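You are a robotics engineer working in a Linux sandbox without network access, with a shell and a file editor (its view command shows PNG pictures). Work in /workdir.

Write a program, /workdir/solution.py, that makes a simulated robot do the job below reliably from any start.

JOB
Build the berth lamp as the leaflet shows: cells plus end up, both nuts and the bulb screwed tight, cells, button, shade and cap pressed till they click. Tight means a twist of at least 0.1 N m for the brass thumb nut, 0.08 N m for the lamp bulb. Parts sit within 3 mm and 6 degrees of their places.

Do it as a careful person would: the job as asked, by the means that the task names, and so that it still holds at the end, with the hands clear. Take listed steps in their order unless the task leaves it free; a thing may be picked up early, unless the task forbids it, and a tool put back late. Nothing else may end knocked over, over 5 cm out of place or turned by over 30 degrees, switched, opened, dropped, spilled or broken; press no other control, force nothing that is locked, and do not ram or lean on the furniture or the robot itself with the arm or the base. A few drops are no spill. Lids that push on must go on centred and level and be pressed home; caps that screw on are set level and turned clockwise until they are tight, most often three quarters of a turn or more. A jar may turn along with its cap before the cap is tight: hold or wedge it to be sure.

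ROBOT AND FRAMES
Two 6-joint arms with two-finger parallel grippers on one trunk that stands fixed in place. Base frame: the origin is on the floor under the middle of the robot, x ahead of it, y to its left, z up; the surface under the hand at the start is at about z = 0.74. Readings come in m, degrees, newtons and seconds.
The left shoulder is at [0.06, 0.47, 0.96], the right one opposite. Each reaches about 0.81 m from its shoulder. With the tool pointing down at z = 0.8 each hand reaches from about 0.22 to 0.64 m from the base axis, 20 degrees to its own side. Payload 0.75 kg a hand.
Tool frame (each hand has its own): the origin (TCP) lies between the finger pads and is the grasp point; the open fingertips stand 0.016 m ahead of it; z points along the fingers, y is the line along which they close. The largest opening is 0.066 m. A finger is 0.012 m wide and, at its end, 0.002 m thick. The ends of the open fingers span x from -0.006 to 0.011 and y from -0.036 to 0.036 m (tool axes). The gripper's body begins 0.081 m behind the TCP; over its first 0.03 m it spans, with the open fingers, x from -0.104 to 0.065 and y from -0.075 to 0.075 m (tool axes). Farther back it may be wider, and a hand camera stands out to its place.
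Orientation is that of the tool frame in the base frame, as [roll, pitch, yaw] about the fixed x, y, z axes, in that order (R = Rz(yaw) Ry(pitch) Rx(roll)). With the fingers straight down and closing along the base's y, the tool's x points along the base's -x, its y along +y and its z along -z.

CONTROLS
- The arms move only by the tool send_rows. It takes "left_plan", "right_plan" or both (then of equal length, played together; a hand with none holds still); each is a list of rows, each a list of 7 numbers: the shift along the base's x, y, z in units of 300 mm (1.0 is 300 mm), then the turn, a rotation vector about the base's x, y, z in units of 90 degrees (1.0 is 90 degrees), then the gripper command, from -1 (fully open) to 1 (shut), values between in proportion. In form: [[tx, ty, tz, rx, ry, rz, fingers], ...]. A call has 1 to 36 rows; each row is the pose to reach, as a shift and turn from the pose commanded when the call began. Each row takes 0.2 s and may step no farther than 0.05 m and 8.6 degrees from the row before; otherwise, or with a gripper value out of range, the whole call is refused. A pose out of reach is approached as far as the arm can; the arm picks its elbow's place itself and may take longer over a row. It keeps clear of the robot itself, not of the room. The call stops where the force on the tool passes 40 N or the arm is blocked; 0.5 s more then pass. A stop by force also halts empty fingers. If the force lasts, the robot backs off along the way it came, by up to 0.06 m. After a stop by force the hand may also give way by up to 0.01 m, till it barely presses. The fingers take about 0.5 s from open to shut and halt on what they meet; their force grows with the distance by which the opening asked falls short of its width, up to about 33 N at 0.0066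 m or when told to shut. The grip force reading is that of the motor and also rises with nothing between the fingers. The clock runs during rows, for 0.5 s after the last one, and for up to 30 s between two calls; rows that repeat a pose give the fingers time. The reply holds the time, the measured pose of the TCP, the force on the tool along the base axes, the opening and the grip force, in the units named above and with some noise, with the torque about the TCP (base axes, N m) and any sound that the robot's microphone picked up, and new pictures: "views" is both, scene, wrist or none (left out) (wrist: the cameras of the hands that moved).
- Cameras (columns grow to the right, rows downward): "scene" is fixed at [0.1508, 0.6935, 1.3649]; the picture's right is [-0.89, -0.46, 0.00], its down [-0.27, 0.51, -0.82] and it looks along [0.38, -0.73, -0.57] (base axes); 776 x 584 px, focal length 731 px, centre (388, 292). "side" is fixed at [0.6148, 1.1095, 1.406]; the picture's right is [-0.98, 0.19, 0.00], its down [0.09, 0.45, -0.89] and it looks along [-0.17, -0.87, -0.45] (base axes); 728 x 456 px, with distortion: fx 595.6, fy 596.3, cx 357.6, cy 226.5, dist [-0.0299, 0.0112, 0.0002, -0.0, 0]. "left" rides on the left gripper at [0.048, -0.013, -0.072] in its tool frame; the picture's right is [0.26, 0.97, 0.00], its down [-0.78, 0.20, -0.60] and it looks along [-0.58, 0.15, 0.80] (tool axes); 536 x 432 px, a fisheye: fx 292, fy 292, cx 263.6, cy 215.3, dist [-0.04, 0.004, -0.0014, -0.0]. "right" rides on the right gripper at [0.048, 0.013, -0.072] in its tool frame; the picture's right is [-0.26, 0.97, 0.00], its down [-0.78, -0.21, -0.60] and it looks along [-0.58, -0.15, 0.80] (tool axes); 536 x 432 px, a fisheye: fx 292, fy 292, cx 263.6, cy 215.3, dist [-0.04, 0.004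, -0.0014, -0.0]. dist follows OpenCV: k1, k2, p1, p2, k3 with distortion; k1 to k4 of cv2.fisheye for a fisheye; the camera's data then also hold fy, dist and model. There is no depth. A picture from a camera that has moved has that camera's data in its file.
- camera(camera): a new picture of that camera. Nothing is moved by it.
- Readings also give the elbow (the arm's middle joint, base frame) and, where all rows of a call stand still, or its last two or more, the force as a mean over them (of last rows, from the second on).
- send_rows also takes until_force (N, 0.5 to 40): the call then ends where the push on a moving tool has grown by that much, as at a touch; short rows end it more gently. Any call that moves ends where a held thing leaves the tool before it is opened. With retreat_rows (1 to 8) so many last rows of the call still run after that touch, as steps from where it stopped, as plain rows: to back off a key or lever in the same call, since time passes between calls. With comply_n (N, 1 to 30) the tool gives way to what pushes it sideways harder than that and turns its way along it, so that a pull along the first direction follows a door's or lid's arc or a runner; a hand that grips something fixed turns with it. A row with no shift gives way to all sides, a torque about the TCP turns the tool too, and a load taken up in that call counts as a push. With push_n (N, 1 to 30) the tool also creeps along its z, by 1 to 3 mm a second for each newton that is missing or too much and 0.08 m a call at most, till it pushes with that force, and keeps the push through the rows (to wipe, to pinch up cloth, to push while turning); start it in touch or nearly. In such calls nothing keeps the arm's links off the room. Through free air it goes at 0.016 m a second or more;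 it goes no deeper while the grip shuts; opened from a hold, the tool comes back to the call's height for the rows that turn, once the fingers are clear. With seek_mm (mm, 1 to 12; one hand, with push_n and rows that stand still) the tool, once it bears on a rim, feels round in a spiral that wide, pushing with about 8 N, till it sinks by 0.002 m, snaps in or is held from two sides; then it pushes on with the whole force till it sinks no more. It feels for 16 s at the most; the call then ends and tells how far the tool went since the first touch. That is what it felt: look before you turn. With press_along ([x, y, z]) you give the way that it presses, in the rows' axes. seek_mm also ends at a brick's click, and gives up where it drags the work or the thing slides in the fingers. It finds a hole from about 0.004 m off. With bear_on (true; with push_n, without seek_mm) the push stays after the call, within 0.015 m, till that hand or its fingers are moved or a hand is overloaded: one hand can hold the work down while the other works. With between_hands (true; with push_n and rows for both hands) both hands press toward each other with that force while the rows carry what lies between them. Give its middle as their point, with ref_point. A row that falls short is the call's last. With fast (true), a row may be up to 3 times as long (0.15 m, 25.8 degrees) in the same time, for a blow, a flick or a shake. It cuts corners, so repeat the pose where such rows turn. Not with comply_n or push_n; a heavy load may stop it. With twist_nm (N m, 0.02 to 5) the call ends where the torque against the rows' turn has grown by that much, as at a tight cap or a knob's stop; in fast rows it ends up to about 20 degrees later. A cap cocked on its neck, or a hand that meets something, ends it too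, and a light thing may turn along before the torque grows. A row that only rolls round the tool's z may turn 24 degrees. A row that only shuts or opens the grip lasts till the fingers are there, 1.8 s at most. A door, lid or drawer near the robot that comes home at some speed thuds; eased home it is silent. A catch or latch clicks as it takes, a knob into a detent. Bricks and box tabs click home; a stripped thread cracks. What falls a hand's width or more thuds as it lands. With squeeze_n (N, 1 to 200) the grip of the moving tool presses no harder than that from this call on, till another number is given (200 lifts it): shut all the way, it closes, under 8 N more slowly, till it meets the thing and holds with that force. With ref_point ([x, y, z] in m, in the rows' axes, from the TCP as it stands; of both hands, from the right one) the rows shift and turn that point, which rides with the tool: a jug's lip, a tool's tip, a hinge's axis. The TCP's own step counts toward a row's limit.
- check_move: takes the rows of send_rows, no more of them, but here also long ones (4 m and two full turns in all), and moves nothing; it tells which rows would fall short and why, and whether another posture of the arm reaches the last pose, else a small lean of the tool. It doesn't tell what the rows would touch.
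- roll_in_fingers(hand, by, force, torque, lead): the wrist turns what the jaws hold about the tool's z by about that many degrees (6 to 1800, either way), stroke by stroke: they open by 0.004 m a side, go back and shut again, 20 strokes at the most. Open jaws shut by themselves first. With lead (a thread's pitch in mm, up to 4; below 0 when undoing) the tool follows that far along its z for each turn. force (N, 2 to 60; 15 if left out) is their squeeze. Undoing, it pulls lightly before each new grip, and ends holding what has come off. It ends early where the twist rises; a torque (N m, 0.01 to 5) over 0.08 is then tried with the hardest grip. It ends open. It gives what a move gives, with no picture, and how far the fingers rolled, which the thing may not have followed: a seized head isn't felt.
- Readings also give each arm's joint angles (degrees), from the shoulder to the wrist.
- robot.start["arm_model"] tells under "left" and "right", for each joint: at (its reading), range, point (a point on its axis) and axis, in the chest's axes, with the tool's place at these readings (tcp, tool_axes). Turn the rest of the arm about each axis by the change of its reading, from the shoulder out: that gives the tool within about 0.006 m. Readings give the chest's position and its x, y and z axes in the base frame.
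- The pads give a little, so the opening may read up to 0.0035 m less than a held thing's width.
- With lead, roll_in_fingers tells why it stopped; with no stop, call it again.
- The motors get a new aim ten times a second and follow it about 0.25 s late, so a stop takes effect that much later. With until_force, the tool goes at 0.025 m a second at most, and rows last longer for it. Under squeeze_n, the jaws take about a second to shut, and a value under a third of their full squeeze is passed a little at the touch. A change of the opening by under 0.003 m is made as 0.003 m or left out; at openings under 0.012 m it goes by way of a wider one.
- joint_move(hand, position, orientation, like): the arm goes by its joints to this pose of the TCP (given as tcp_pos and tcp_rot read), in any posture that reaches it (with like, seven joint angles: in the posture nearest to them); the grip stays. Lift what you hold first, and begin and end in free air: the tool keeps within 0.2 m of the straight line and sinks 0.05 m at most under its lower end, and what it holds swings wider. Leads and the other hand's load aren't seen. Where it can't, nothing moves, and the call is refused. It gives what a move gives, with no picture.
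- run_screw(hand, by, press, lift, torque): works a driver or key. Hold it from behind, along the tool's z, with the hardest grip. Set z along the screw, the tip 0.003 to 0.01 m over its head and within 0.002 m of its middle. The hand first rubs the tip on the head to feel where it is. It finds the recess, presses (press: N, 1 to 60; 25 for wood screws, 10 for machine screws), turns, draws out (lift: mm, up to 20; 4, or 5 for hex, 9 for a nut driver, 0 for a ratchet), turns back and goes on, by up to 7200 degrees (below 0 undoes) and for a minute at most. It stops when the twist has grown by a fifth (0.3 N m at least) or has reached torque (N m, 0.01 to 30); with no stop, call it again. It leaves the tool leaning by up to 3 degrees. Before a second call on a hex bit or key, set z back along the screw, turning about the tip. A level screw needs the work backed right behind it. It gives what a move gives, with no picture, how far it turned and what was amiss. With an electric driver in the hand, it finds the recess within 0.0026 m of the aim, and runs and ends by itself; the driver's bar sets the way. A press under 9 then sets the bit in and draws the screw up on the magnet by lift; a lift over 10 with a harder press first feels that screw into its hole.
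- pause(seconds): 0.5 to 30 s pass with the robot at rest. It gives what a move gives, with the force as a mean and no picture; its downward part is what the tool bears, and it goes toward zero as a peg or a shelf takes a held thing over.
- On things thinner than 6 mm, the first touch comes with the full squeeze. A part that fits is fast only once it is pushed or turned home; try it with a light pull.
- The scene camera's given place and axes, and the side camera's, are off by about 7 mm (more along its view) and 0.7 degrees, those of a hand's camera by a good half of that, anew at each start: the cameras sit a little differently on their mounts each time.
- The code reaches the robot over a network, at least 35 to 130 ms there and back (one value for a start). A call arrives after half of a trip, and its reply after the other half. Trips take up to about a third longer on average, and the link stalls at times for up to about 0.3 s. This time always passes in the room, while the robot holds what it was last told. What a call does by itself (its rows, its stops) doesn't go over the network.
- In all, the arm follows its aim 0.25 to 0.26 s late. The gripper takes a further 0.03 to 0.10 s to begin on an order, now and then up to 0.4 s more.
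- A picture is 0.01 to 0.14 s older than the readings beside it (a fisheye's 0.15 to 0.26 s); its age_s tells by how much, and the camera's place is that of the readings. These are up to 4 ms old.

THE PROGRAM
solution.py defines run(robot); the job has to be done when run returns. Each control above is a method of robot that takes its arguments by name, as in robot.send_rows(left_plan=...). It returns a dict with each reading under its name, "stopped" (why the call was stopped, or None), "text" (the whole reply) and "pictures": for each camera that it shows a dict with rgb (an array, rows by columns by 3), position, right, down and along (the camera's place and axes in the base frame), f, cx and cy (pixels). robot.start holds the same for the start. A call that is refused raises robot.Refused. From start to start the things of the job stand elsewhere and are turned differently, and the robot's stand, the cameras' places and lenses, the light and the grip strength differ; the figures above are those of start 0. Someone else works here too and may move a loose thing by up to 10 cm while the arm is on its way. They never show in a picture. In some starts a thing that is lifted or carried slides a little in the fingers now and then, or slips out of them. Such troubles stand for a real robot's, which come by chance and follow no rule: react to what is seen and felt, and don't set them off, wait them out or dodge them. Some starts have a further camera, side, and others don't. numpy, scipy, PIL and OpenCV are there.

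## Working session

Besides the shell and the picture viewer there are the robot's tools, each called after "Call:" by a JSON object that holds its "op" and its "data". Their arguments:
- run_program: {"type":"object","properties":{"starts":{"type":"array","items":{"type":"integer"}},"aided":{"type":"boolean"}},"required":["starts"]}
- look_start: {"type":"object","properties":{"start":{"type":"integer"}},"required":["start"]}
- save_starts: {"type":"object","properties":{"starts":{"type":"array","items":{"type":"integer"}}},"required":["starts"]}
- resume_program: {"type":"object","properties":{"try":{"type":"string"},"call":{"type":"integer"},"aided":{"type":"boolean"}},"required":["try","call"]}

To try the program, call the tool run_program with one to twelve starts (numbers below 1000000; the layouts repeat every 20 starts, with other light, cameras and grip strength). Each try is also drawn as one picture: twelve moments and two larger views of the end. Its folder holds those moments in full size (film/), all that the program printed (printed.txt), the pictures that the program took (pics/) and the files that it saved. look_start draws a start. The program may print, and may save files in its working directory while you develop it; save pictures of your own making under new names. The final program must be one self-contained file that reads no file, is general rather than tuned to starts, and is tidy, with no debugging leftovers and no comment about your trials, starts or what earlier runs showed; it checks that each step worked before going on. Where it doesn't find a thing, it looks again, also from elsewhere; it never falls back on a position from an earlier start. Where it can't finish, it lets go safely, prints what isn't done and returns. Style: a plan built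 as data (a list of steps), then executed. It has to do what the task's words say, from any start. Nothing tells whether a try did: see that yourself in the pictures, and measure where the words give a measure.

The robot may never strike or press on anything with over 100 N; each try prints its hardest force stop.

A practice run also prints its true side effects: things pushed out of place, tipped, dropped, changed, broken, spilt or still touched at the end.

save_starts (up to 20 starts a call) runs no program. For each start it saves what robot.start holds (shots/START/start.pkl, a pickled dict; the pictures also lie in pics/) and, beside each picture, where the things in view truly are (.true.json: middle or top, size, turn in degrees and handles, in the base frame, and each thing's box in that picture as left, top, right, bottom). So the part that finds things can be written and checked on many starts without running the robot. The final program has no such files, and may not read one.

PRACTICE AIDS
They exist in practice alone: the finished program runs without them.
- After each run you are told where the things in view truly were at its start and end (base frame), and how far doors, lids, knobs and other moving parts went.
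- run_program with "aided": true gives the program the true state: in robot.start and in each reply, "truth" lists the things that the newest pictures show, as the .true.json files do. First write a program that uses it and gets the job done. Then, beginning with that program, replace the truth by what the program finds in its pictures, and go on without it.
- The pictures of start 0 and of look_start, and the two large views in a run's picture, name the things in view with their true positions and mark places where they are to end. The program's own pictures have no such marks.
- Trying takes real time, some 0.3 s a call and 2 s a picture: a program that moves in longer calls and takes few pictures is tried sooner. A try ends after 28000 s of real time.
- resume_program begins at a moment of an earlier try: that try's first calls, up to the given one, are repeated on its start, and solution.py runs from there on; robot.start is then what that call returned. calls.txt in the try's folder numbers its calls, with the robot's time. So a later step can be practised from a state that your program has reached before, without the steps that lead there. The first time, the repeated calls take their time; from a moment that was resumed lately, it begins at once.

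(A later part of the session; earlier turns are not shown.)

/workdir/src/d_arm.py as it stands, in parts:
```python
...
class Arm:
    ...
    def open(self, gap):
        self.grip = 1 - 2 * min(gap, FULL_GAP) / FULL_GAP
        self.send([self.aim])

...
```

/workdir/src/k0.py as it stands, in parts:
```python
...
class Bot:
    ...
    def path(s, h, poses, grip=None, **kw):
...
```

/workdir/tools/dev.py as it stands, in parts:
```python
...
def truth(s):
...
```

```bash
cd /workdir; cat src/d_arm.py src/e_bench.py src/z_dev.py
```

```text
# ---------------------------------------------------------------- arms

class Failed(Exception):
    """A step did not work this time."""


UPPER_ARM, ELBOW_OFFSET = np.hypot(0.05955, 0.3), np.arctan2(0.05955, 0.3)
FOREARM, HAND = 0.3, 0.19974
FULL_GAP = 0.066


def about(axis, angles):
    """Turns about a coordinate axis (0, 1 or 2) by each of these angles."""
    i, j = (axis + 1) % 3, (axis + 2) % 3
    R = np.zeros(np.shape(angles) + (3, 3))
    R[..., axis, axis] = 1
    R[..., i, i] = R[..., j, j] = np.cos(angles)
    R[..., j, i] = np.sin(angles)
    R[..., i, j] = -np.sin(angles)
    return R


def gravity_load(q):
    """The torque of the arm's weight on each joint."""
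    _, lift, elbow, roll, bend, _ = np.moveaxis(q, -1, 0)
    sine, cosine = np.sin(lift + elbow), np.cos(lift + elbow)
    at_elbow = 4.2 * sine + 0.9 * (np.cos(bend) * sine + np.sin(bend) * np.cos(roll) * cosine)
    return np.stack([0 * lift, 6.7 * np.sin(lift + ELBOW_OFFSET) + at_elbow, at_elbow,
                     -0.9 * np.sin(bend) * np.sin(roll) * sine,
                     0.9 * (np.sin(bend) * cosine + np.cos(bend) * np.cos(roll) * sine), 0 * lift], -1)


class Chain:
    """An arm's geometry as its motors read it."""

    def __init__(self, shoulder):
        self.shoulder = np.asarray(shoulder, float)
        self.signs = np.where([1, 0, 0, 1, 0, 1], -np.sign(shoulder[1]), 1)

    def forward(self, q):
        a = np.moveaxis(q * self.signs, -1, 0)
        base = about(2, a[0])
        upper, fore = base @ about(1, a[1] + ELBOW_OFFSET), base @ about(1, a[1] + a[2])
        T = np.zeros(np.shape(q)[:-1] + (4, 4))
        T[..., :3, :3] = fore @ about(2, a[3]) @ about(1, a[4]) @ about(2, a[5])
        T[..., :3, 3] = self.shoulder + UPPER_ARM * upper[..., 2] + FOREARM * fore[..., 2] + HAND * T[..., :3, 2]
        T[..., 3, 3] = 1
        return T

    def backward(self, T):
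        """The posture for a tool pose; out of reach, the arm is stretched."""
        x, y, z = np.moveaxis(T[..., :3, 3] - HAND * T[..., :3, 2] - self.shoulder, -1, 0)
        cosine = (x * x + y * y + z * z - UPPER_ARM ** 2 - FOREARM ** 2) / (2 * UPPER_ARM * FOREARM)
        elbow, swing = np.arccos(np.clip(cosine, -1, 1)), np.arctan2(y, x)
        lift = np.arctan2(np.hypot(x, y), z) - np.arctan2(FOREARM * np.sin(elbow), UPPER_ARM + FOREARM * np.cos(elbow))
        M = np.swapaxes(about(2, swing) @ about(1, lift + elbow), -1, -2) @ T[..., :3, :3]
        return self.signs * np.stack([swing, lift - ELBOW_OFFSET, elbow + ELBOW_OFFSET,
                                      np.arctan2(M[..., 1, 2], M[..., 0, 2]), np.arccos(np.clip(M[..., 2, 2], -1, 1)),
                                      np.arctan2(M[..., 2, 1], -M[..., 2, 0])], -1)

    def rates(self, q, point=(0, 0, 0)):
        """How a point of the tool shifts, and how the tool turns, as each joint turns."""
        poses = self.forward(q + 1e-6 * np.vstack([np.zeros(6), np.eye(6)])) @ pose(point)
        return np.array([difference(T, poses[0]) for T in poses[1:]]).T / 1e-6


class Calibration:
    """A Kalman filter that learns from the hand camera's fitted poses where the tool truly is."""

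    OFFSET, SAG, BASE, MOUNT, LOCAL = (slice(6 * k, 6 * k + 6) for k in range(5))
    ROUGHNESS = spread(0.5, 0.12)

    def __init__(self, chain, mount, mount_covariance):
        self.chain, self.first_mount = chain, mount
        self.state = np.zeros(30)
        self.covariance = block_diag(np.diag((np.array([0.7, 0.7, 0.7, 2.5, 2.5, 2.5]) * DEG) ** 2),
                                     np.diag((np.array([0, 0.06, 0.12, 0.6, 0.6, 0]) * DEG) ** 2),
                                     spread(9, [0.3, 0.3, 0.7]), mount_covariance, self.ROUGHNESS)
        self.last = None

    def base(self, state):
        middle = pose([0.45, 0, TABLE_Z])
        return nudged(middle, state[self.BASE]) @ inverse(middle)

    def tool(self, q, state=None):
        state = self.state if state is None else state
        true = q + state[self.OFFSET] + state[self.SAG] * gravity_load(q)
        return nudged(self.base(state) @ self.chain.forward(true), state[self.LOCAL])

    def mount(self, state=None):
        return nudged(self.first_mount, (self.state if state is None else state)[self.MOUNT])

    def posture(self, T):
        true = self.chain.backward(inverse(self.base(self.state)) @ nudged(T, -self.state[self.LOCAL]))
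        q = true - self.state[self.OFFSET]
        return q - self.state[self.SAG] * gravity_load(q)

    def forget(self, kept):
        fade = np.ones(len(self.state))
        fade[self.LOCAL] = kept
        self.state, self.covariance = self.state * fade, self.covariance * np.outer(fade, fade)
        self.covariance[self.LOCAL, self.LOCAL] += (1 - kept ** 2) * self.ROUGHNESS

    def expect(self, q):
        """The camera's pose in this posture, and its covariance."""
        if self.last is not None:
            self.forget(0.97 * np.exp(-norm(q - self.last)))
        poses = [self.tool(q, s) @ self.mount(s) for s in self.state + 1e-6 * np.eye(31, 30, -1)]
        self.last, self.expected = q, poses[0]
        self.rates = np.array([difference(T, poses[0]) for T in poses[1:]]).T / 1e-6
        return poses[0], self.rates @ self.covariance @ self.rates.T

    def learn(self, camera, covariance):
        prior = self.rates @ self.covariance @ self.rates.T
        gain = self.covariance @ self.rates.T @ np.linalg.inv(prior)
        self.state = self.state + gain @ difference(camera, self.expected)
        self.covariance = self.covariance - gain @ (prior - covariance) @ gain.T


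class Friction:
    """The joints sag, and stick till their aim leads them by some angle. This learns by how much."""

    SAG = np.array([0, 0.18, 0.06, 0.1, 0.1, 0]) * DEG
    SCATTER = np.array([0.06, 0.18, 0.18, 0.12, 0.2, 0.12]) * DEG

    def __init__(self):
        self.lead = np.array([0.2, 1.3, 0.45, 0.2, 0.3, 0.25]) * DEG
        self.covariance = np.array([np.diag([1 * DEG, 0.3 * lead]) ** 2 for lead in self.lead])

    def aim(self, q, directions):
        return q - self.SAG * gravity_load(q) + directions * self.lead

    def doubt(self, angles):
        self.covariance[:, 0, 0] += np.square(angles)

    def learn(self, aim, q, directions):
        """Takes where the joints stopped under this aim; gives by how much the aim was misjudged."""
        misjudged = np.zeros(6)
        for j in np.flatnonzero(directions):
            rate, P = np.array([1, directions[j]]), self.covariance[j]
            gain = P @ rate / (rate @ P @ rate + self.SCATTER[j] ** 2)
            misjudged[j], more = gain * (aim[j] - self.aim(q, directions)[j])
            self.lead[j] = np.clip(self.lead[j] + more, 0.05 * DEG, 2.2 * DEG)
            self.covariance[j] = P - np.outer(gain, rate @ P) + np.diag([0.25, 0.15]) ** 2 * self.SCATTER[j] ** 2
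        return misjudged


class Arm:
    """Moves one arm to true poses."""

    def __init__(self, robot, side):
        self.robot, self.side = robot, side
        self.chain = Chain(np.add(robot.start['arm_model'][side]['point'][1], robot.start['chest position']).round(3))
        self.friction, self.calibration = Friction(), None
        self.read(robot.start)
        self.read_mount = inverse(self.chain.forward(self.q)) @ View(robot.start['pictures'][side]).pose
        self.aim, self.grip = self.friction.aim(self.q, 0), -1.0
        self.held = self.grey = None

    def read(self, reply):
        self.reply = reply
        reading = lambda name: np.array(reply[f'{self.side}_{name}'], float)
        q = np.delete(reading('joint angles'), 2) * DEG
        T = pose(reading('tcp_pos'), Rotation.from_euler('xyz', reading('tcp_rot'), degrees=True).as_matrix())
        weights = 1 / np.repeat([0.1 * MM, 0.05 * DEG], 3)
        rows = np.vstack([self.chain.rates(q) * weights[:, None], np.eye(6) / (0.04 * DEG)])
        self.q = q + np.linalg.lstsq(rows, np.r_[weights * difference(T, self.chain.forward(q)), np.zeros(6)], None)[0]
        self.gap, self.force = float(reading('finger_gap')), reading('contact_force')

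    @property
    def tool(self):
        return self.calibration.tool(self.q)

    def posture(self, T):
        return self.calibration.posture(T)

    def call(self, control, **arguments):
        self.read(getattr(self.robot, control)(**arguments))
        return self.reply

    def lose_aim(self):
        """After a call that moves the aim by itself."""
        self.aim = self.friction.aim(self.q, 0)
        self.friction.doubt(np.full(6, 2 * DEG))

    def send(self, aims, **options):
        """Plays these joint aims, one a row, with more rows where a step is too long."""
        poses, steps = [self.chain.forward(self.aim)], []
        for before, aim in zip([self.aim, *aims], aims):
            step = difference(self.chain.forward(aim), poses[-1])
            count = int(max(norm(step[:3]) / 0.046, norm(step[3:]) / (8 * DEG))) + 1
            steps += [before + (aim - before) * k / count for k in range(1, count + 1)]
            poses += [self.chain.forward(q) for q in steps[-count:]]
        for first in range(0, len(steps), 36):
            rows = [[*difference(T, poses[first]) / np.repeat([0.3, 90 * DEG], 3), self.grip]
                    for T in poses[first + 1:first + 37]]
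            self.call('send_rows', **{self.side + '_plan': np.array(rows).tolist()}, views='none', **options)
            self.aim = steps[first + len(rows) - 1]
            if self.reply['stopped']:
                self.lose_aim()
                break
        return self.reply

    def follow(self, postures, free=True):
        """Goes through these postures, leading each moving joint, and then lets the joints rest."""
        directions, turned, aims = np.zeros(6), self.q, []
        for q in postures:
            moving = np.abs(q - turned) > 0.02 * DEG
            directions, turned = np.where(moving, np.sign(q - turned), directions), np.where(moving, q, turned)
            aims.append(self.friction.aim(q, directions))
        self.friction.doubt(0.01 * norm(postures[-1] - self.q) * np.array([0.3, 1, 1, 1, 1, 1]))
        if self.send(aims + aims[-1:] * 3 + [self.friction.aim(postures[-1], 0)])['stopped']:
            raise Failed(f'the {self.side} arm was stopped: {self.reply["stopped"]}')
        if free:
            self.aim = self.aim - self.friction.learn(aims[-1], self.q, directions)

    def line(self, T, speed=0.03):
        """The postures along the straight way to T, one a row."""
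        start = self.tool
        step = difference(T, start)
        count = int(max(norm(step[:3]) / speed, norm(step[3:]) / (7 * DEG))) + 1
        return list(self.posture(np.array([nudged(start, step * k / count) for k in range(1, count + 1)])))

    def go(self, T, speed=0.03, free=True):
        self.follow(self.line(T, speed), free)

    def settle(self, T, point=(0, 0, 0), tolerance=(0.5, 0.5, 2, 0.7, 0.7, 1), tries=8):
        """Turns as few joints as will do till a point of the tool is as at pose T; gives the worst error left."""
        scale = np.array(tolerance) * np.repeat([MM, DEG], 3)
        for attempt in range(tries + 1):
            error = difference(T @ pose(point), self.tool @ pose(point)) / scale
            if np.abs(error).max() < 1 or attempt == tries:
                return np.abs(error).max()
            rates = self.chain.rates(self.q, point) / scale[:, None]
            risks = 0.3 * ((rates * Friction.SCATTER) ** 2).sum(0) + 0.05
            options = []
            for chosen in list(itertools.product((0, 1), repeat=6))[1:]:
                step = np.linalg.solve((rates * chosen).T @ (rates * chosen) + np.eye(6) / (4 * DEG) ** 2,
                                       (rates * chosen).T @ error)
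                options.append((norm(error - rates @ step) ** 2 + risks @ chosen, step))
            self.follow([self.q + min(options, key=lambda option: option[0])[1]])

    def open(self, gap):
        self.grip = 1 - 2 * min(gap, FULL_GAP) / FULL_GAP
        self.send([self.aim])

    def shut(self, squeeze=200):
        self.grip = 1.0
        self.send([self.aim], squeeze_n=squeeze)


# ---------------------------------------------------------------- what is where

def sliding(shift, angle):
    """The covariance of a thing that can only slide and turn on a level top."""
    return spread([shift, shift, 0.05], [0.03, 0.03, angle])


def hand_pose(point, yaw=0.0, lean=0.0, toward=0.0):
    """The tool pointing down with its camera at azimuth yaw + 180, then leaning its fingers toward an azimuth."""
    return pose(point, turn(-lean * np.cross(EZ, heading(toward))) @ turn(yaw * EZ) @ np.diag([-1.0, 1, -1]))


class Bench:
    """The arms, and all that is known of the things on the table."""

    def __init__(self, robot):
        self.robot = robot
        self.arms = {side: Arm(robot, side) for side in ('left', 'right')}
        self.table = Body(TABLE, pose([0.7, 0, TABLE_Z]))
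        self.board = self.foot = None
        self.parts = []
        for arm in self.arms.values():
            self.find_mount(arm, robot.start['pictures'][arm.side])

    def find_mount(self, arm, picture):
        """Finds where the hand's camera truly sits, by the fingers in its picture."""
        view = View(picture)
        view.pose = arm.read_mount
        fit = Fit([view], [Body(fingers(arm.gap), pose())], {view: spread(3.5, 0.35)}).roughly().finely()
        arm.calibration = Calibration(arm.chain, view.pose, fit.covariance(view) + spread(0.2, 0.02))

    def loose(self):
        return [part for part in self.parts if not any(part is arm.held for arm in self.arms.values())]

    def look(self, arm, watched=None):
        """Takes a picture with the hand's camera and corrects the arm, the foot and the watched parts by it."""
        view = View(self.robot.camera(camera=arm.side)['pictures'][arm.side], arm.grey)
        view.pose, doubt = arm.calibration.expect(arm.q)
        from_camera = inverse(arm.calibration.mount())
        view.riders = [Body(fingers(arm.gap), from_camera)]
        if arm.held:
            view.riders.append(Body(arm.held.solids, from_camera @ arm.in_hand))
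        free = {view: doubt} if arm.held is self.foot else {view: doubt, self.foot: sliding(1, 1)}
        free.update(watched or {})
        bodies = [self.board, *list(free)[1:]]
        others = [self.table, *(part for part in self.loose() if part not in free)]
        view.rebalance(bodies + others)
        arm.grey = view.grey
        fit = Fit([view], bodies, free, others)
        if max(np.trace(c[:3, :3]) for c in free.values()) > (3 * MM) ** 2:
            fit.roughly()
        fit.finely()
        arm.calibration.learn(view.pose, fit.covariance(view))
        if arm.held:
            arm.held.pose = arm.tool @ arm.in_hand
        return fit


# ---------------------------------------------------------------- dev harness
import pickle, time, os, traceback
np.set_printoptions(precision=2, suppress=True, linewidth=200)
U = np.repeat([MM, DEG], 3)


class Recorder:
    def __init__(s, robot):
        s.robot, s.start, s.Refused, s.n, s.log, s.t = robot, robot.start, robot.Refused, 0, [], robot.start['time_s']
        s.truth = robot.start.get('truth')

    def __getattr__(s, name):
        def call(**a):
            s.n += 1
            r = getattr(s.robot, name)(**a)
            s.t = r.get('time_s', s.t); s.truth = r.get('truth') or s.truth
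            s.log.append({**{k: v for k, v in r.items() if k not in ('pictures', 'truth')}, 'call': name, 'args': a, 'n': s.n})
            return r
        return call

    def __reduce__(s):
        return (int, (0,))


DETAIL = open('detail.txt', 'w')
def note(*a):
    print('[%d %.0fs]' % (REC.n, REC.t), *a, file=DETAIL, flush=True)
def say(*a):
    note(*a); print('[%d %.0fs]' % (REC.n, REC.t), *a)
def extras(r):
    return {k: v for k, v in r.items() if not k.startswith(('left_', 'right_', 'chest', 'left joints', 'right joints', 'truth', 'text', 'pictures', 'time_s', 'arm_model')) and v is not None}
def show(arm, tag):
    say(tag, arm.side, 'tcp', arm.tool[:3, 3] / MM, 'F', arm.force, 'gap %.1f' % (arm.gap / MM), extras(arm.reply))

FITS = []
_finely = Fit.finely
def finely(s, *a, **k):
    _finely(s, *a, **k)
    v = s.views[0]
    FITS.append(dict(n=REC.n, pose=v.pose, grey=v.grey, share=s.share, hits=s.hits, edges=s.edges,
                     bodies=[(b.solids, b.pose) for b in s.bodies], others=[(b.solids, b.pose) for b in s.others],
                     riders=[(b.solids, b.pose) for b in v.riders]))
    return s
Fit.finely = finely


def plain(x):
    if isinstance(x, Solid):
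        return {'class': type(x).__name__, **{k: plain(v) for k, v in vars(x).items()}}
    if isinstance(x, dict):
        return {k: plain(v) for k, v in x.items()}
    if isinstance(x, (list, tuple)):
        return type(x)(plain(v) for v in x)
    return x


import io
class Saver(pickle.Pickler):
    def persistent_id(s, o):
        if isinstance(o, Recorder): return 'REC'
        if isinstance(o, type) and globals().get(o.__name__) is o: return o.__name__
        return SHARED.get(id(o))
class Loader(pickle.Unpickler):
    def persistent_load(s, name): return REC if name == 'REC' else globals()[name]
SHARED = {id(v): k for k, v in list(globals().items()) if k.isupper() and (isinstance(v, list) and v and isinstance(v[0], Solid) or type(v).__name__ == 'Kind')}
def dump(o, name):
    with open(name, 'wb') as f: Saver(f).dump(o)
def checkpoint(bench, tag):
    dump(bench, 'state_%d.pkl' % REC.n); note('CHECKPOINT', tag)
def resume(path):
    bench = Loader(open(path, 'rb')).load(); REC.n = int(path.split('_')[-1][:-4]); return bench
def from_truth(bench):
    T = {}
    for t in REC.start['truth']: T[t['name'], tuple(t.get('centre', ()))] = t
    T = [t for t in T.values() if 'yaw' in t]
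    c = [t for t in T if t['name'] == 'lamp foot'][0]['centre']; o = np.array([c[0] + 0.02, c[1], 0.752])
    bench.board, bench.foot = Body(BOARD, pose(o)), Body(FOOT, pose(o - 0.005 * EX))
    return T


_run = globals().get('experiment') or globals().get('run')
def run(robot):
    global REC
    REC = Recorder(robot); t0 = time.process_time()
    try:
        (globals().get('experiment') or _run)(REC)
    except Exception:
        print(traceback.format_exc()[-900:]); note(traceback.format_exc())
    finally:
        pickle.dump(REC.log, open('log.pkl', 'wb')); dump(FITS, 'fits.pkl'); note('cpu', time.process_time() - t0)
```

View /workdir/start0/pics/000_scene.png

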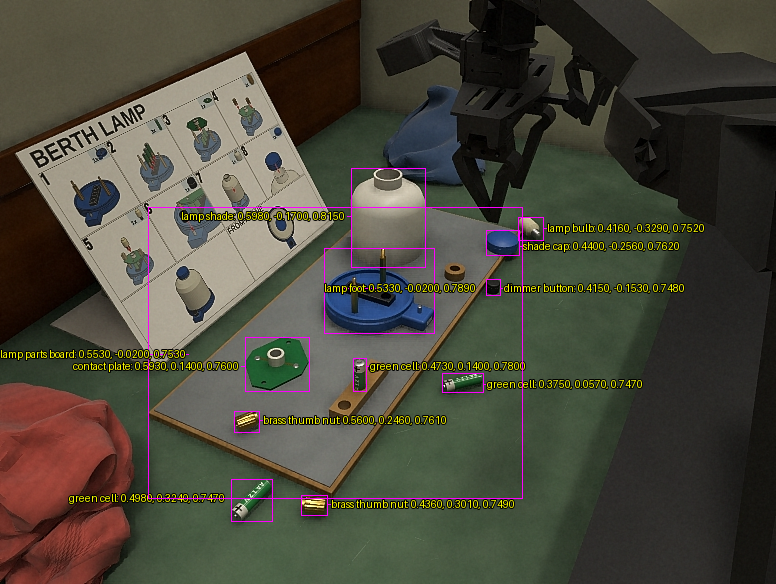

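```bash
cd /workdir; cat exp/e5.py; cat tools/dev.py; cat tools/mont.py tools/crop.py; ls out pics | head -80; python - <<'E'
import json
print(json.dumps(json.load(open('shots/0/pics/000_scene.true.json')),indent=0)[:3000].replace('\n',' '))
E
```

```text
def experiment(robot):
    b = Bench(robot); T = from_truth(b)
    o = b.board.pose[:3, 3]
    b.parts.append(Body(PLATE, pose(o + [.04, .16, 0], turn(12 * DEG * EZ))))
    b.parts += [Body(SHADE, pose([*t['centre'][:2], 0.752])) for t in T if t['name'] == 'lamp shade']
    arm, other = b.arms['left'], b.arms['right']
    other.go(hand_pose([0.33, -0.33, 0.98]))
    def look(tag, **k):
        before = arm.tool; f = b.look(arm, **k)
        note(tag, 'share %.2f' % f.share, f.hits, 'corr', difference(arm.tool, before) / U, 'foot', b.foot.pose[:3, 3] / MM, '%.2f' % (azimuth(b.foot.pose[:3, 0]) / DEG))
    look('start')
    F = b.foot.pose[:3, 3]
    for p, yaw, lean in ((F + [-0.10, 0.10, 0.16], -30, 10), (F + [-0.05, 0.03, 0.14], 10, 35), (F + [-0.04, 0, 0.09], 0, 42)):
        arm.go(hand_pose(p, yaw * DEG, lean * DEG, 0)); look('near')
    arm.open(0.032)
    G = hand_pose([0, 0, 0], 0, 42 * DEG, 0); G[:3, 3] = np.array([-0.001, 0, 0.0195]) - G[:3, :3] @ [8.8 * MM, 0, 16.3 * MM]
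    for back in (0.03, 0.012):
        arm.go(shifted(b.foot.pose @ G, back * EZ)); look('above')
        e = arm.settle(shifted(b.foot.pose @ G, back * EZ), tolerance=(1, 1, 2, 1, 1, 1)); note('settle', e, difference(arm.tool, shifted(b.foot.pose @ G, back * EZ)) / U)
    arm.go(b.foot.pose @ G, 0.005); note('at', difference(arm.tool, b.foot.pose @ G) / U)
    arm.settle(b.foot.pose @ G, tolerance=(1.5, 1.5, 1, 1, 1, 1.5), tries=3); note('at', difference(arm.tool, b.foot.pose @ G) / U)
    look('at'); arm.shut(); show(arm, 'shut'); look('shut'); checkpoint(b, 'shut')
    start = arm.tool; arm.held, arm.in_hand = b.foot, inverse(arm.tool) @ b.foot.pose
    for k in range(1, 7):
        arm.follow([arm.posture(shifted(start, 0.008 * k * EZ))], free=False); show(arm, 'lift %d' % k)
    look('lifted'); robot.camera(camera='side'); say([(t['centre'], t['tilt']) for t in REC.truth if t['name'] == 'lamp foot'])
    arm.go(shifted(arm.tool, 0.025 * EZ)); show(arm, 'up')
    yaw = -70 * DEG if o[1] > 0 else 0
    goal = pose([0.33, -0.03 if o[1] > 0 else -0.06, 0.74], turn(yaw * EZ))
    arm.go(shifted(goal, 0.045 * EZ) @ inverse(arm.in_hand), 0.015); show(arm, 'over'); look('over'); robot.camera(camera='side')
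    arm.go(shifted(goal, -0.008 * EZ) @ inverse(arm.in_hand), 0.006, free=False); show(arm, 'down')
    b.foot.pose = arm.tool @ arm.in_hand; b.foot.pose = pose([*b.foot.pose[:2, 3], 0.74], turn(azimuth(b.foot.pose[:3, 0]) * EZ))
    arm.open(0.03); arm.held = None; arm.lose_aim(); show(arm, 'open')
    arm.go(shifted(arm.tool, 0.07 * EZ), 0.015); look('left it', watched={b.foot: sliding(4, 4)}); checkpoint(b, 'moved')
    F = b.foot.pose[:3, 3]
    for yaw in (-150, -100, -50, 0):
        arm.go(hand_pose(F + [0, 0.02, 0.13], yaw * DEG)); look('roll')
    say('mount', arm.calibration.state[18:24] / U, 'offsets', arm.calibration.state[:6] / DEG)
    rng = np.random.default_rng(0); errs = []
    for k in range(10):
        goal = hand_pose(F + [0, 0.02, 0.125] + rng.normal(size=3) * 0.008, -30 * DEG); arm.go(goal); e = []
        for i in range(6):
            d = difference(arm.tool @ pose([0, 0, 0.03]), goal @ pose([0, 0, 0.03])) / U; e.append(np.hypot(*d[:2])); note('   ', d)
            if arm.settle(goal, (0, 0, 0.03), (0.35, 0.35, 2, .7, .7, 1), 0) < 1: break
            arm.settle(goal, (0, 0, 0.03), (0.35, 0.35, 2, .7, .7, 1), 1)
        errs.append(np.round(e, 1).tolist())
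    say(errs, arm.friction.lead / DEG)
    arm.go(hand_pose([0.33, 0.25, 0.98]))
import sys, pickle, json, os
sys.path.insert(0,'/workdir/tools')
import numpy as np, cv2
from mont import mont
np.set_printoptions(precision=3,suppress=True,linewidth=200)
def load_log(run):
    L=pickle.load(open(run+'/log.pkl','rb'))
    for e in L:
        for p in e['pictures'].values(): p['rgb']=cv2.imdecode(p['rgb'],1)[:,:,::-1]
    return L
def bgr(v): return np.ascontiguousarray(v.rgb[:,:,::-1]).astype(np.uint8)
def dots(im,uv,col,z=1,r=1):
    for u in uv:
        if np.isfinite(u).all() and abs(u).max()<5000: cv2.circle(im,(int(((u[0]+.5)*z-.5)*16),int(((u[1]+.5)*z-.5)*16)),int(r*16),col,-1,cv2.LINE_AA,4)
def start(s): return pickle.load(open(f'/workdir/shots/{s}/start.pkl','rb'))
def truth(s):
    T={}
    for c in ['scene','left','right','side']:
        f=f'/workdir/shots/{s}/pics/000_{c}.true.json'
        if os.path.exists(f):
            for t in json.load(open(f))['things']:
                if 'yaw' in t: T[(t['name'],tuple(t['centre']))]=t
    return list(T.values())
import sys, numpy as np, cv2
def mont(files, cols, scale=1.0, out='out/m.png', labels=None):
    ims=[]
    for i,f in enumerate(files):
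        im=cv2.imread(f) if isinstance(f,str) else f
        if im is None: continue
        im=cv2.resize(im,None,fx=scale,fy=scale,interpolation=cv2.INTER_AREA if scale<1 else cv2.INTER_CUBIC)
        t=labels[i] if labels else (f[-40:] if isinstance(f,str) else str(i))
        cv2.putText(im,t,(3,14),0,0.45,(0,255,255),1)
        ims.append(im)
    h=max(i.shape[0] for i in ims); w=max(i.shape[1] for i in ims)
    rows=(len(ims)+cols-1)//cols
    M=np.zeros((rows*h,cols*w,3),np.uint8)
    for k,i in enumerate(ims):
        M[k//cols*h:k//cols*h+i.shape[0],k%cols*w:k%cols*w+i.shape[1]]=i
    cv2.imwrite(out,M)
if __name__=='__main__':
    mont(sys.argv[4:],int(sys.argv[2]),float(sys.argv[3]),sys.argv[1])
import sys, cv2, numpy as np
sys.path.insert(0,'/workdir/tools')
from mont import mont
# crop.py out cols zoom file:x0,y0,w,h ...
out,cols,z=sys.argv[1],int(sys.argv[2]),float(sys.argv[3]); ims=[];lab=[]
for a in sys.argv[4:]:
    f,b=a.split(':'); x,y,w,h=map(int,b.split(','))
    im=cv2.imread(f)[y:y+h,x:x+w]
    im=(255*(im/255.)**0.8).astype(np.uint8)
    ims.append(cv2.resize(im,None,fx=z,fy=z,interpolation=cv2.INTER_CUBIC)); lab.append(f.split('/')[-1]+' '+b)
mont(ims,cols,1.0,out,lab)
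out:
a.png
b.png
b4.pkl
b5.pkl
f5.pkl
leaf.png
m.png
m1.png
m2.png
parts4.pkl
poses.pkl
v4.pkl

pics:
{ "time_s": 0.0, "things": [ { "name": "contact plate", "centre": [ 0.593, 0.14, 0.76 ], "size": [ 0.096, 0.076, 0.017 ], "yaw": -78.0, "tilt": 0, "foot_top_z": [ 0.752, 0.769 ], "box": [ 245, 337, 309, 391 ] }, { "name": "green cell", "centre": [ 0.498, 0.324, 0.747 ], "size": [ 0.014, 0.014, 0.05 ], "yaw": -95.0, "tilt": 90, "foot_top_z": [ 0.74, 0.754 ], "box": [ 231, 479, 272, 521 ] }, { "name": "green cell", "centre": [ 0.473, 0.14, 0.78 ], "size": [ 0.014, 0.014, 0.05 ], "yaw": -90.0, "tilt": 0, "foot_top_z": [ 0.755, 0.805 ], "box": [ 353, 358, 366, 391 ] }, { "name": "green cell", "centre": [ 0.375, 0.057, 0.747 ], "size": [ 0.014, 0.014, 0.05 ], "yaw": 47.0, "tilt": 90, "foot_top_z": [ 0.74, 0.754 ], "box": [ 442, 373, 483, 392 ] }, { "name": "brass thumb nut", "centre": [ 0.436, 0.301, 0.749 ], "size": [ 0.018, 0.018, 0.024 ], "yaw": 21.0, "tilt": 90, "foot_top_z": [ 0.74, 0.758 ], "box": [ 301, 495, 327, 515 ] }, { "name": "brass thumb nut", "centre": [ 0.56, 0.246, 0.761 ], "size": [ 0.018, 0.018, 0.024 ], "yaw": -124.0, "tilt": 90, "foot_top_z": [ 0.752, 0.77 ], "box": [ 234, 411, 259, 432 ] }, { "name": "lamp bulb", "centre": [ 0.416, -0.329, 0.752 ], "size": [ 0.025, 0.025, 0.055 ], "yaw": 140.0, "tilt": 90, "foot_top_z": [ 0.74, 0.765 ], "box": [ 518, 217, 543, 240 ] }, { "name": "dimmer button", "centre": [ 0.415, -0.153, 0.748 ], "size": [ 0.02, 0.02, 0.016 ], "yaw": 69.0, "tilt": 0, "foot_top_z": [ 0.74, 0.756 ], "box": [ 486, 279, 500, 295 ] }, { "name": "lamp shade", "centre": [ 0.598, -0.17, 0.815 ], "size": [ 0.112, 0.112, 0.126 ], "yaw": -90.0, "tilt": 0, "foot_top_z": [ 0.752, 0.878 ], "box": [ 351, 168, 425, 267 ] }, { "name": "shade cap", "centre":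 [ 0.44, -0.256, 0.762 ], "size": [ 0.05, 0.05, 0.021 ], "yaw": 103.0, "tilt": 0, "foot_top_z": [ 0.752, 0.773 ], "box": [ 486, 230, 519, 255 ] }, { "name": "lamp foot", "centre": [ 0.533, -0.02, 0.789 ], "size": [ 0.124, 0.154, 0.073 ], "yaw": -90.0, "tilt": 0, "foot_top_z": [ 0.752, 0.825 ], "box": [ 324, 248, 434, 333 ] }, { "name": "lamp parts board", "centre": [ 0.553, -0.02, 0.753 ], "size": [ 0.6, 0.25, 0.026 ], "yaw": -90.0, "tilt": 0, "foot_top_z": [ 0.74, 0.766 ], "box": [ 148, 207, 522, 498 ] } ] }
```

View /workdir/out/leaf.png

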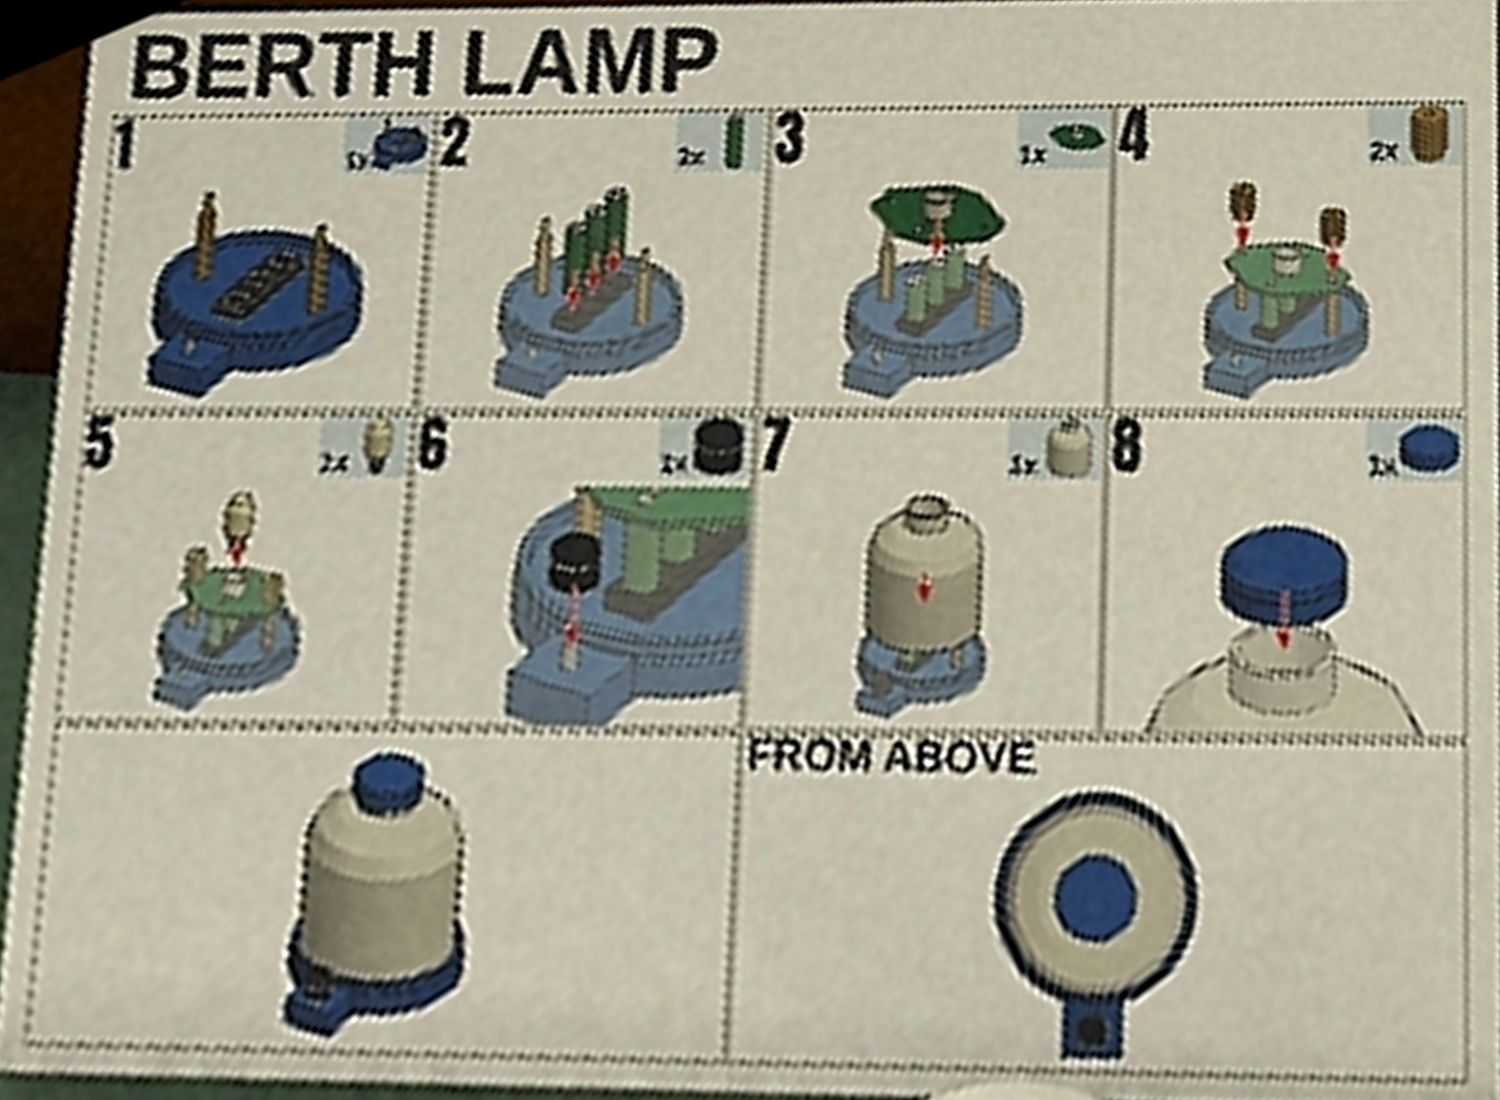

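```bash
cd /workdir; python - <<'E'
import sys; sys.path.insert(0,'tools')
from dev import *
for s in range(20):
    T=truth(s)
    f=[t for t in T if t['name']=='lamp foot'][0]['centre']
    print(s,'foot',f[:2],'|',' '.join('%s(%d,%d,%d t%d)'%({'green cell':'C','brass thumb nut':'N','lamp bulb':'B','dimmer button':'b','shade cap':'cap','lamp shade':'S'}[t['name']],t['centre'][0]*1000,t['centre'][1]*1000,t['centre'][2]*1000,t['tilt']) for t in sorted(T,key=lambda t:t['name']) if t['name'] in ('green cell','brass thumb nut','lamp bulb','dimmer button','shade cap','lamp shade')))
E
cat runs/007_start0/detail.txt | head -60; ls runs/007_start0 runs/007_start0/pics
```

```text
0 foot [0.533, -0.02] | N(436,301,749 t90) N(560,246,761 t90) b(415,-153,748 t0) C(498,324,747 t90) C(473,140,780 t0) C(375,57,747 t90) B(416,-329,752 t90) S(598,-170,815 t0) cap(440,-256,762 t0)
1 foot [0.533, 0.03] | N(455,366,749 t90) N(659,306,761 t90) b(394,-165,748 t0) C(526,288,759 t90) C(473,190,780 t0) C(411,92,747 t90) B(450,-226,764 t90) S(598,-120,815 t0) cap(463,-302,750 t0)
2 foot [0.533, 0.03] | N(474,296,761 t90) N(571,314,761 t90) b(390,-205,748 t180) C(480,397,747 t90) C(410,185,747 t90) C(396,139,747 t90) B(545,-315,752 t90) S(598,-120,815 t0) cap(434,-113,762 t0)
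3 foot [0.533, -0.02] | N(439,267,761 t90) N(617,255,761 t90) b(520,-374,748 t0) C(489,310,747 t90) C(473,140,780 t0) C(400,17,747 t90) B(574,-299,764 t90) S(635,-186,815 t0) cap(465,-332,759 t21)
4 foot [0.533, 0.03] | N(525,346,752 t0) N(589,377,749 t90) b(433,-288,748 t0) C(462,257,759 t90) C(500,180,759 t90) C(511,125,759 t90) B(404,-206,752 t90) S(599,-161,815 t0) cap(396,-91,750 t0)
5 foot [0.533, 0.03] | N(456,345,752 t0) N(660,328,761 t89) b(391,-80,748 t180) C(503,271,759 t90) C(473,190,780 t0) C(382,77,747 t90) B(618,-347,753 t90) S(580,-149,815 t0) cap(457,-240,762 t0)
6 foot [0.533, -0.07] | N(449,219,761 t90) N(629,194,761 t90) b(540,-333,760 t0) C(494,273,747 t90) C(392,80,747 t90) C(405,-32,747 t90) B(512,-287,764 t90) S(598,-220,815 t0) cap(525,-386,758 t18)
7 foot [0.533, 0.03] | N(440,298,761 t90) N(621,311,761 t90) b(413,-227,748 t0) C(499,356,747 t90) C(473,190,780 t0) C(473,154,780 t0) B(451,-117,764 t90) S(617,-142,815 t0) cap(491,-311,750 t0)
8 foot [0.533, -0.02] | N(411,282,752 t180) N(563,244,761 t90) b(504,-354,748 t0) C(492,303,747 t90) C(405,114,753 t75) C(383,8,747 t90) B(400,-140,752 t90) S(604,-192,815 t0) cap(433,-194,762 t0)
9 foot [0.533, 0.03] | N(504,237,761 t90) N(623,317,761 t90) b(379,-136,748 t0) C(494,280,759 t90) C(473,190,780 t0) C(448,126,759 t90) B(466,-313,752 t90) S(598,-120,815 t0) cap(387,-221,750 t0)
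10 foot [0.533, -0.07] | N(481,167,761 t90) N(677,177,761 t90) b(399,-304,748 t0) C(519,184,759 t90) C(473,90,780 t0) C(451,52,759 t90) B(488,-257,765 t90) S(609,-250,815 t0) cap(400,-166,750 t0)
11 foot [0.533, 0.03] | N(410,285,749 t90) N(695,302,752 t180) b(406,-255,750 t90) C(470,323,759 t90) C(473,190,780 t0) C(367,135,747 t90) B(547,-234,765 t90) S(566,-119,815 t0) cap(443,-311,750 t0)
12 foot [0.533, 0.03] | N(457,362,749 t90) N(614,320,761 t90) b(512,-122,760 t0) C(444,283,759 t90) C(473,190,780 t0) C(482,114,759 t90) B(571,-238,764 t90) S(598,-120,815 t0) cap(399,-88,750 t0)
13 foot [0.533, 0.03] | N(394,334,749 t90) N(641,295,761 t90) b(455,-221,760 t0) C(492,358,747 t90) C(436,141,759 t90) C(409,104,753 t106) B(387,-118,753 t90) S(626,-190,815 t0) cap(473,-311,750 t0)
14 foot [0.533, 0.03] | N(356,285,749 t90) N(619,303,761 t90) b(521,-300,748 t0) C(480,269,759 t90) C(473,190,780 t0) C(389,104,747 t90) B(371,-33,752 t90) S(559,-166,815 t0) cap(398,-200,750 t0)
[2 3s] start share 0.54 [272.  52.] corr [-3.17 -2.74  2.13 -1.66  1.18  1.97] foot [548.02 -20.14 752.  ] 0.03
[4 6s] near share 0.48 [261. 172.] corr [ 1.38  1.82 -0.15 -0.16  0.06 -0.06] foot [548.18 -20.25 752.  ] 0.15
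[6 9s] near share 0.44 [127. 214.] corr [-0.13 -0.23 -0.54 -0.07  0.16 -0.2 ] foot [548.33 -19.89 752.  ] 0.04
[8 11s] near share 0.44 [ 61. 305.] corr [ 0.32  0.07 -0.13  0.    0.08 -0.04] foot [548.44 -19.8  752.01] 0.14
[11 13s] above share 0.47 [ 23. 309.] corr [-0.43 -0.08  1.05  0.11 -0.11 -0.08] foot [549.79 -19.8  752.  ] 0.04
[19 24s] settle 1.5590877309962017 [-0.75  1.56  0.19 -0.49 -0.79 -0.24]
[21 25s] above share 0.45 [ 17. 310.] corr [ 0.57  0.05 -0.01 -0.03  0.01  0.08] foot [547.97 -19.95 752.  ] -0.08
[29 35s] settle 6.205671661280443 [ -4.39   5.65 -12.41   0.08  -0.31  -0.72]
[30 35s] at [-4.49  5.72 -0.34  0.13 -0.27 -0.79]
[33 38s] at [-4.53  5.61 -0.59  0.06 -0.72 -1.78]
[34 38s] at share 0.38 [  0. 209.] corr [-0.47 -0.11 -0.92 -0.01  0.01 -0.14] foot [548.65 -19.47 752.02] 0.27
[35 40s] shut left tcp [535.61 -17.1  788.02] F [-0.7  0.6 10.7] gap 20.8 {}
[36 40s] shut share 0.35 [  0. 219.] corr [ 0.32 -0.4  -0.07  0.01  0.01  0.06] foot [547.63 -17.87 752.02] -0.76
[36 40s] CHECKPOINT shut
[37 41s] lift 1 left tcp [527.51  -9.91 788.04] F [-18.9  20.   14.9] gap 20.8 {}
[38 43s] lift 2 left tcp [527.4   -9.84 788.09] F [ 3.2 -8.6  8.1] gap 20.8 {}
[39 45s] lift 3 left tcp [526.42  -8.46 788.22] F [ 1.7 -5.6  4.6] gap 20.8 {}
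[40 46s] lift 4 left tcp [525.07  -4.69 788.99] F [-0.3  0.1 -2.2] gap 20.8 {}
[41 48s] lift 5 left tcp [522.26  -3.8  789.7 ] F [-6.   7.3 -1.7] gap 20.8 {}
[42 50s] lift 6 left tcp [523.66  -1.4  790.66] F [ 3.  -6.3 -6.2] gap 20.8 {}
[43 50s] lifted share 0.52 [15.] corr [-0.07  0.07  0.07 -0.01  0.01 -0.  ] foot [533.09   0.5  754.2 ] -0.11
[44 50s] [([0.52, -0.001, 0.791], 2)]
[45 52s] up left tcp [512.38  11.39 791.32] F [-11.   15.    3.3] gap 20.8 {}
[46 56s] over left tcp [311.43 -50.5  798.19] F [-2.3  6.8 -3.3] gap 20.8 {}
[47 56s] over share 0.19 [14.] corr [ 0.09  0.08  0.56  0.04 -0.03  0.01] foot [322.19 -49.62 762.51] 0.31
[49 58s] down left tcp [320.97 -67.65 775.78] F [ 2.  -5.1  4.2] gap 20.8 {}
[50 59s] open left tcp [320.34 -66.7  775.95] F [-0.3 -2.   2.5] gap 30.5 {}
[52 62s] left it share 0.49 [259. 221.] corr [-0.21 -0.02  0.19  0.1   0.04 -0.04] foot [335.05 -67.38 740.  ] -2.99
[52 62s] CHECKPOINT moved
[54 68s] roll share 0.34 [130. 103.] corr [-0.68  0.73 -0.5   0.07  0.11 -0.03] foot [334.93 -67.67 740.  ] -3.03
[56 71s] roll share 0.41 [ 49. 192.] corr [-0.16 -0.32  0.13 -0.06  0.02  0.03] foot [335.23 -66.93 740.  ] -3.06
[58 74s] roll share 0.50 [241. 200.] corr [ 0.78 -0.43  0.41 -0.11 -0.09  0.03] foot [334.89 -67.24 740.  ] -3.01
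[60 78s] roll share 0.49 [ 47. 203.] corr [ 0.17 -0.54 -0.68 -0.04 -0.01  0.02] foot [334.45 -64.88 740.  ] -3.24
[60 78s] mount [-0.06 -0.14  0.11  0.04 -0.07 -0.02] offsets [-0.43 -0.11  0.66  2.27 -1.02  1.34]
[61 80s]     [ 0.28 -1.2  13.74 -0.84 -0.56 -0.75]
[62 82s]     [ 0.84 -0.69  1.74 -0.17 -0.21  0.1 ]
[63 83s]     [-1.82  0.57 -2.92  0.09  0.49  0.01]
[64 85s]     [ 1.02 -1.76  0.26 -0.53 -0.2   0.03]
[65 86s]     [0.12 0.58 1.63 0.03 0.12 0.04]
[66 88s]     [ 0.9  -1.8  -1.41 -0.34  0.25  0.01]
[68 91s]     [ 0.44  0.34 -3.11  0.18 -0.17  0.09]
[69 93s]     [ 1.24 -3.03  7.74 -1.12 -0.6   0.09]
[70 94s]     [ 0.36 -0.93 -0.11 -0.29 -0.17  0.1 ]
[71 96s]     [-0.32  0.77 -3.54  0.07  0.    0.12]
[72 98s]     [ 0.03 -0.12 -0.09 -0.26 -0.16  0.11]
[73 99s]     [ 2.74 -0.58  4.2  -0.51 -0.19  0.14]
[74 101s]     [-0.79 -0.   -0.99  0.13  0.17 -0.1 ]
[75 102s]     [ 0.33  1.22  0.83  0.02 -0.25 -0.12]
[76 104s]     [-0.14 -1.3   0.02 -0.62 -0.13 -0.06]
[77 106s]     [ 0.37  1.41  1.62  0.05 -0.21 -0.07]
[78 107s]     [-0.75 -1.17  0.12 -0.32  0.23 -0.06]
[80 110s]     [-0.7   1.88 -0.85  0.42  0.2   0.07]
[81 112s]     [ 0.07  0.53 -2.31  0.09  0.03  0.04]
[82 113s]     [-1.35  0.4  -1.56 -0.22  0.31  0.11]
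[83 115s]     [ 1.05 -0.7   1.33 -0.48 -0.29  0.06]
[84 117s]     [-1.74  1.91 -4.08  0.13  0.37  0.11]
[85 118s]     [ 1.37  0.35 -1.74 -0.27 -0.37  0.07]
[87 121s]     [ 1.75 -0.25 -3.65 -0.17 -0.01  0.41]
[88 123s]     [-0.19  1.   -3.04  0.29  0.14 -0.33]
[89 124s]     [ 0.03  0.79 -2.68  0.15  0.06  0.18]
runs/007_start0:
calls.txt
detail.txt
film
film.png
fits.pkl
log.pkl
pics
printed.txt
solution.py
state_36.pkl
state_52.pkl

runs/007_start0/pics:
000_left.json
000_left.png
000_right.json
000_right.png
000_scene.json
000_scene.png
000_side.json
000_side.png
002_left.json
002_left.png
005_left.json
005_left.png
007_left.json
007_left.png
010_left.json
010_left.png
013_left.json
013_left.png
025_left.json
025_left.png
040_left.json
040_left.png
043_left.json
043_left.png
052_left.json
052_left.png
053_side.json
053_side.png
057_left.json
057_left.png
058_side.json
058_side.png
063_left.json
063_left.png
066_left.json
066_left.png
068_left.json
068_left.png
071_left.json
071_left.png
073_left.json
073_left.pngTraceback (most recent call last):
  File "<stdin>", line 5, in <module>
IndexError: list index out of range
```

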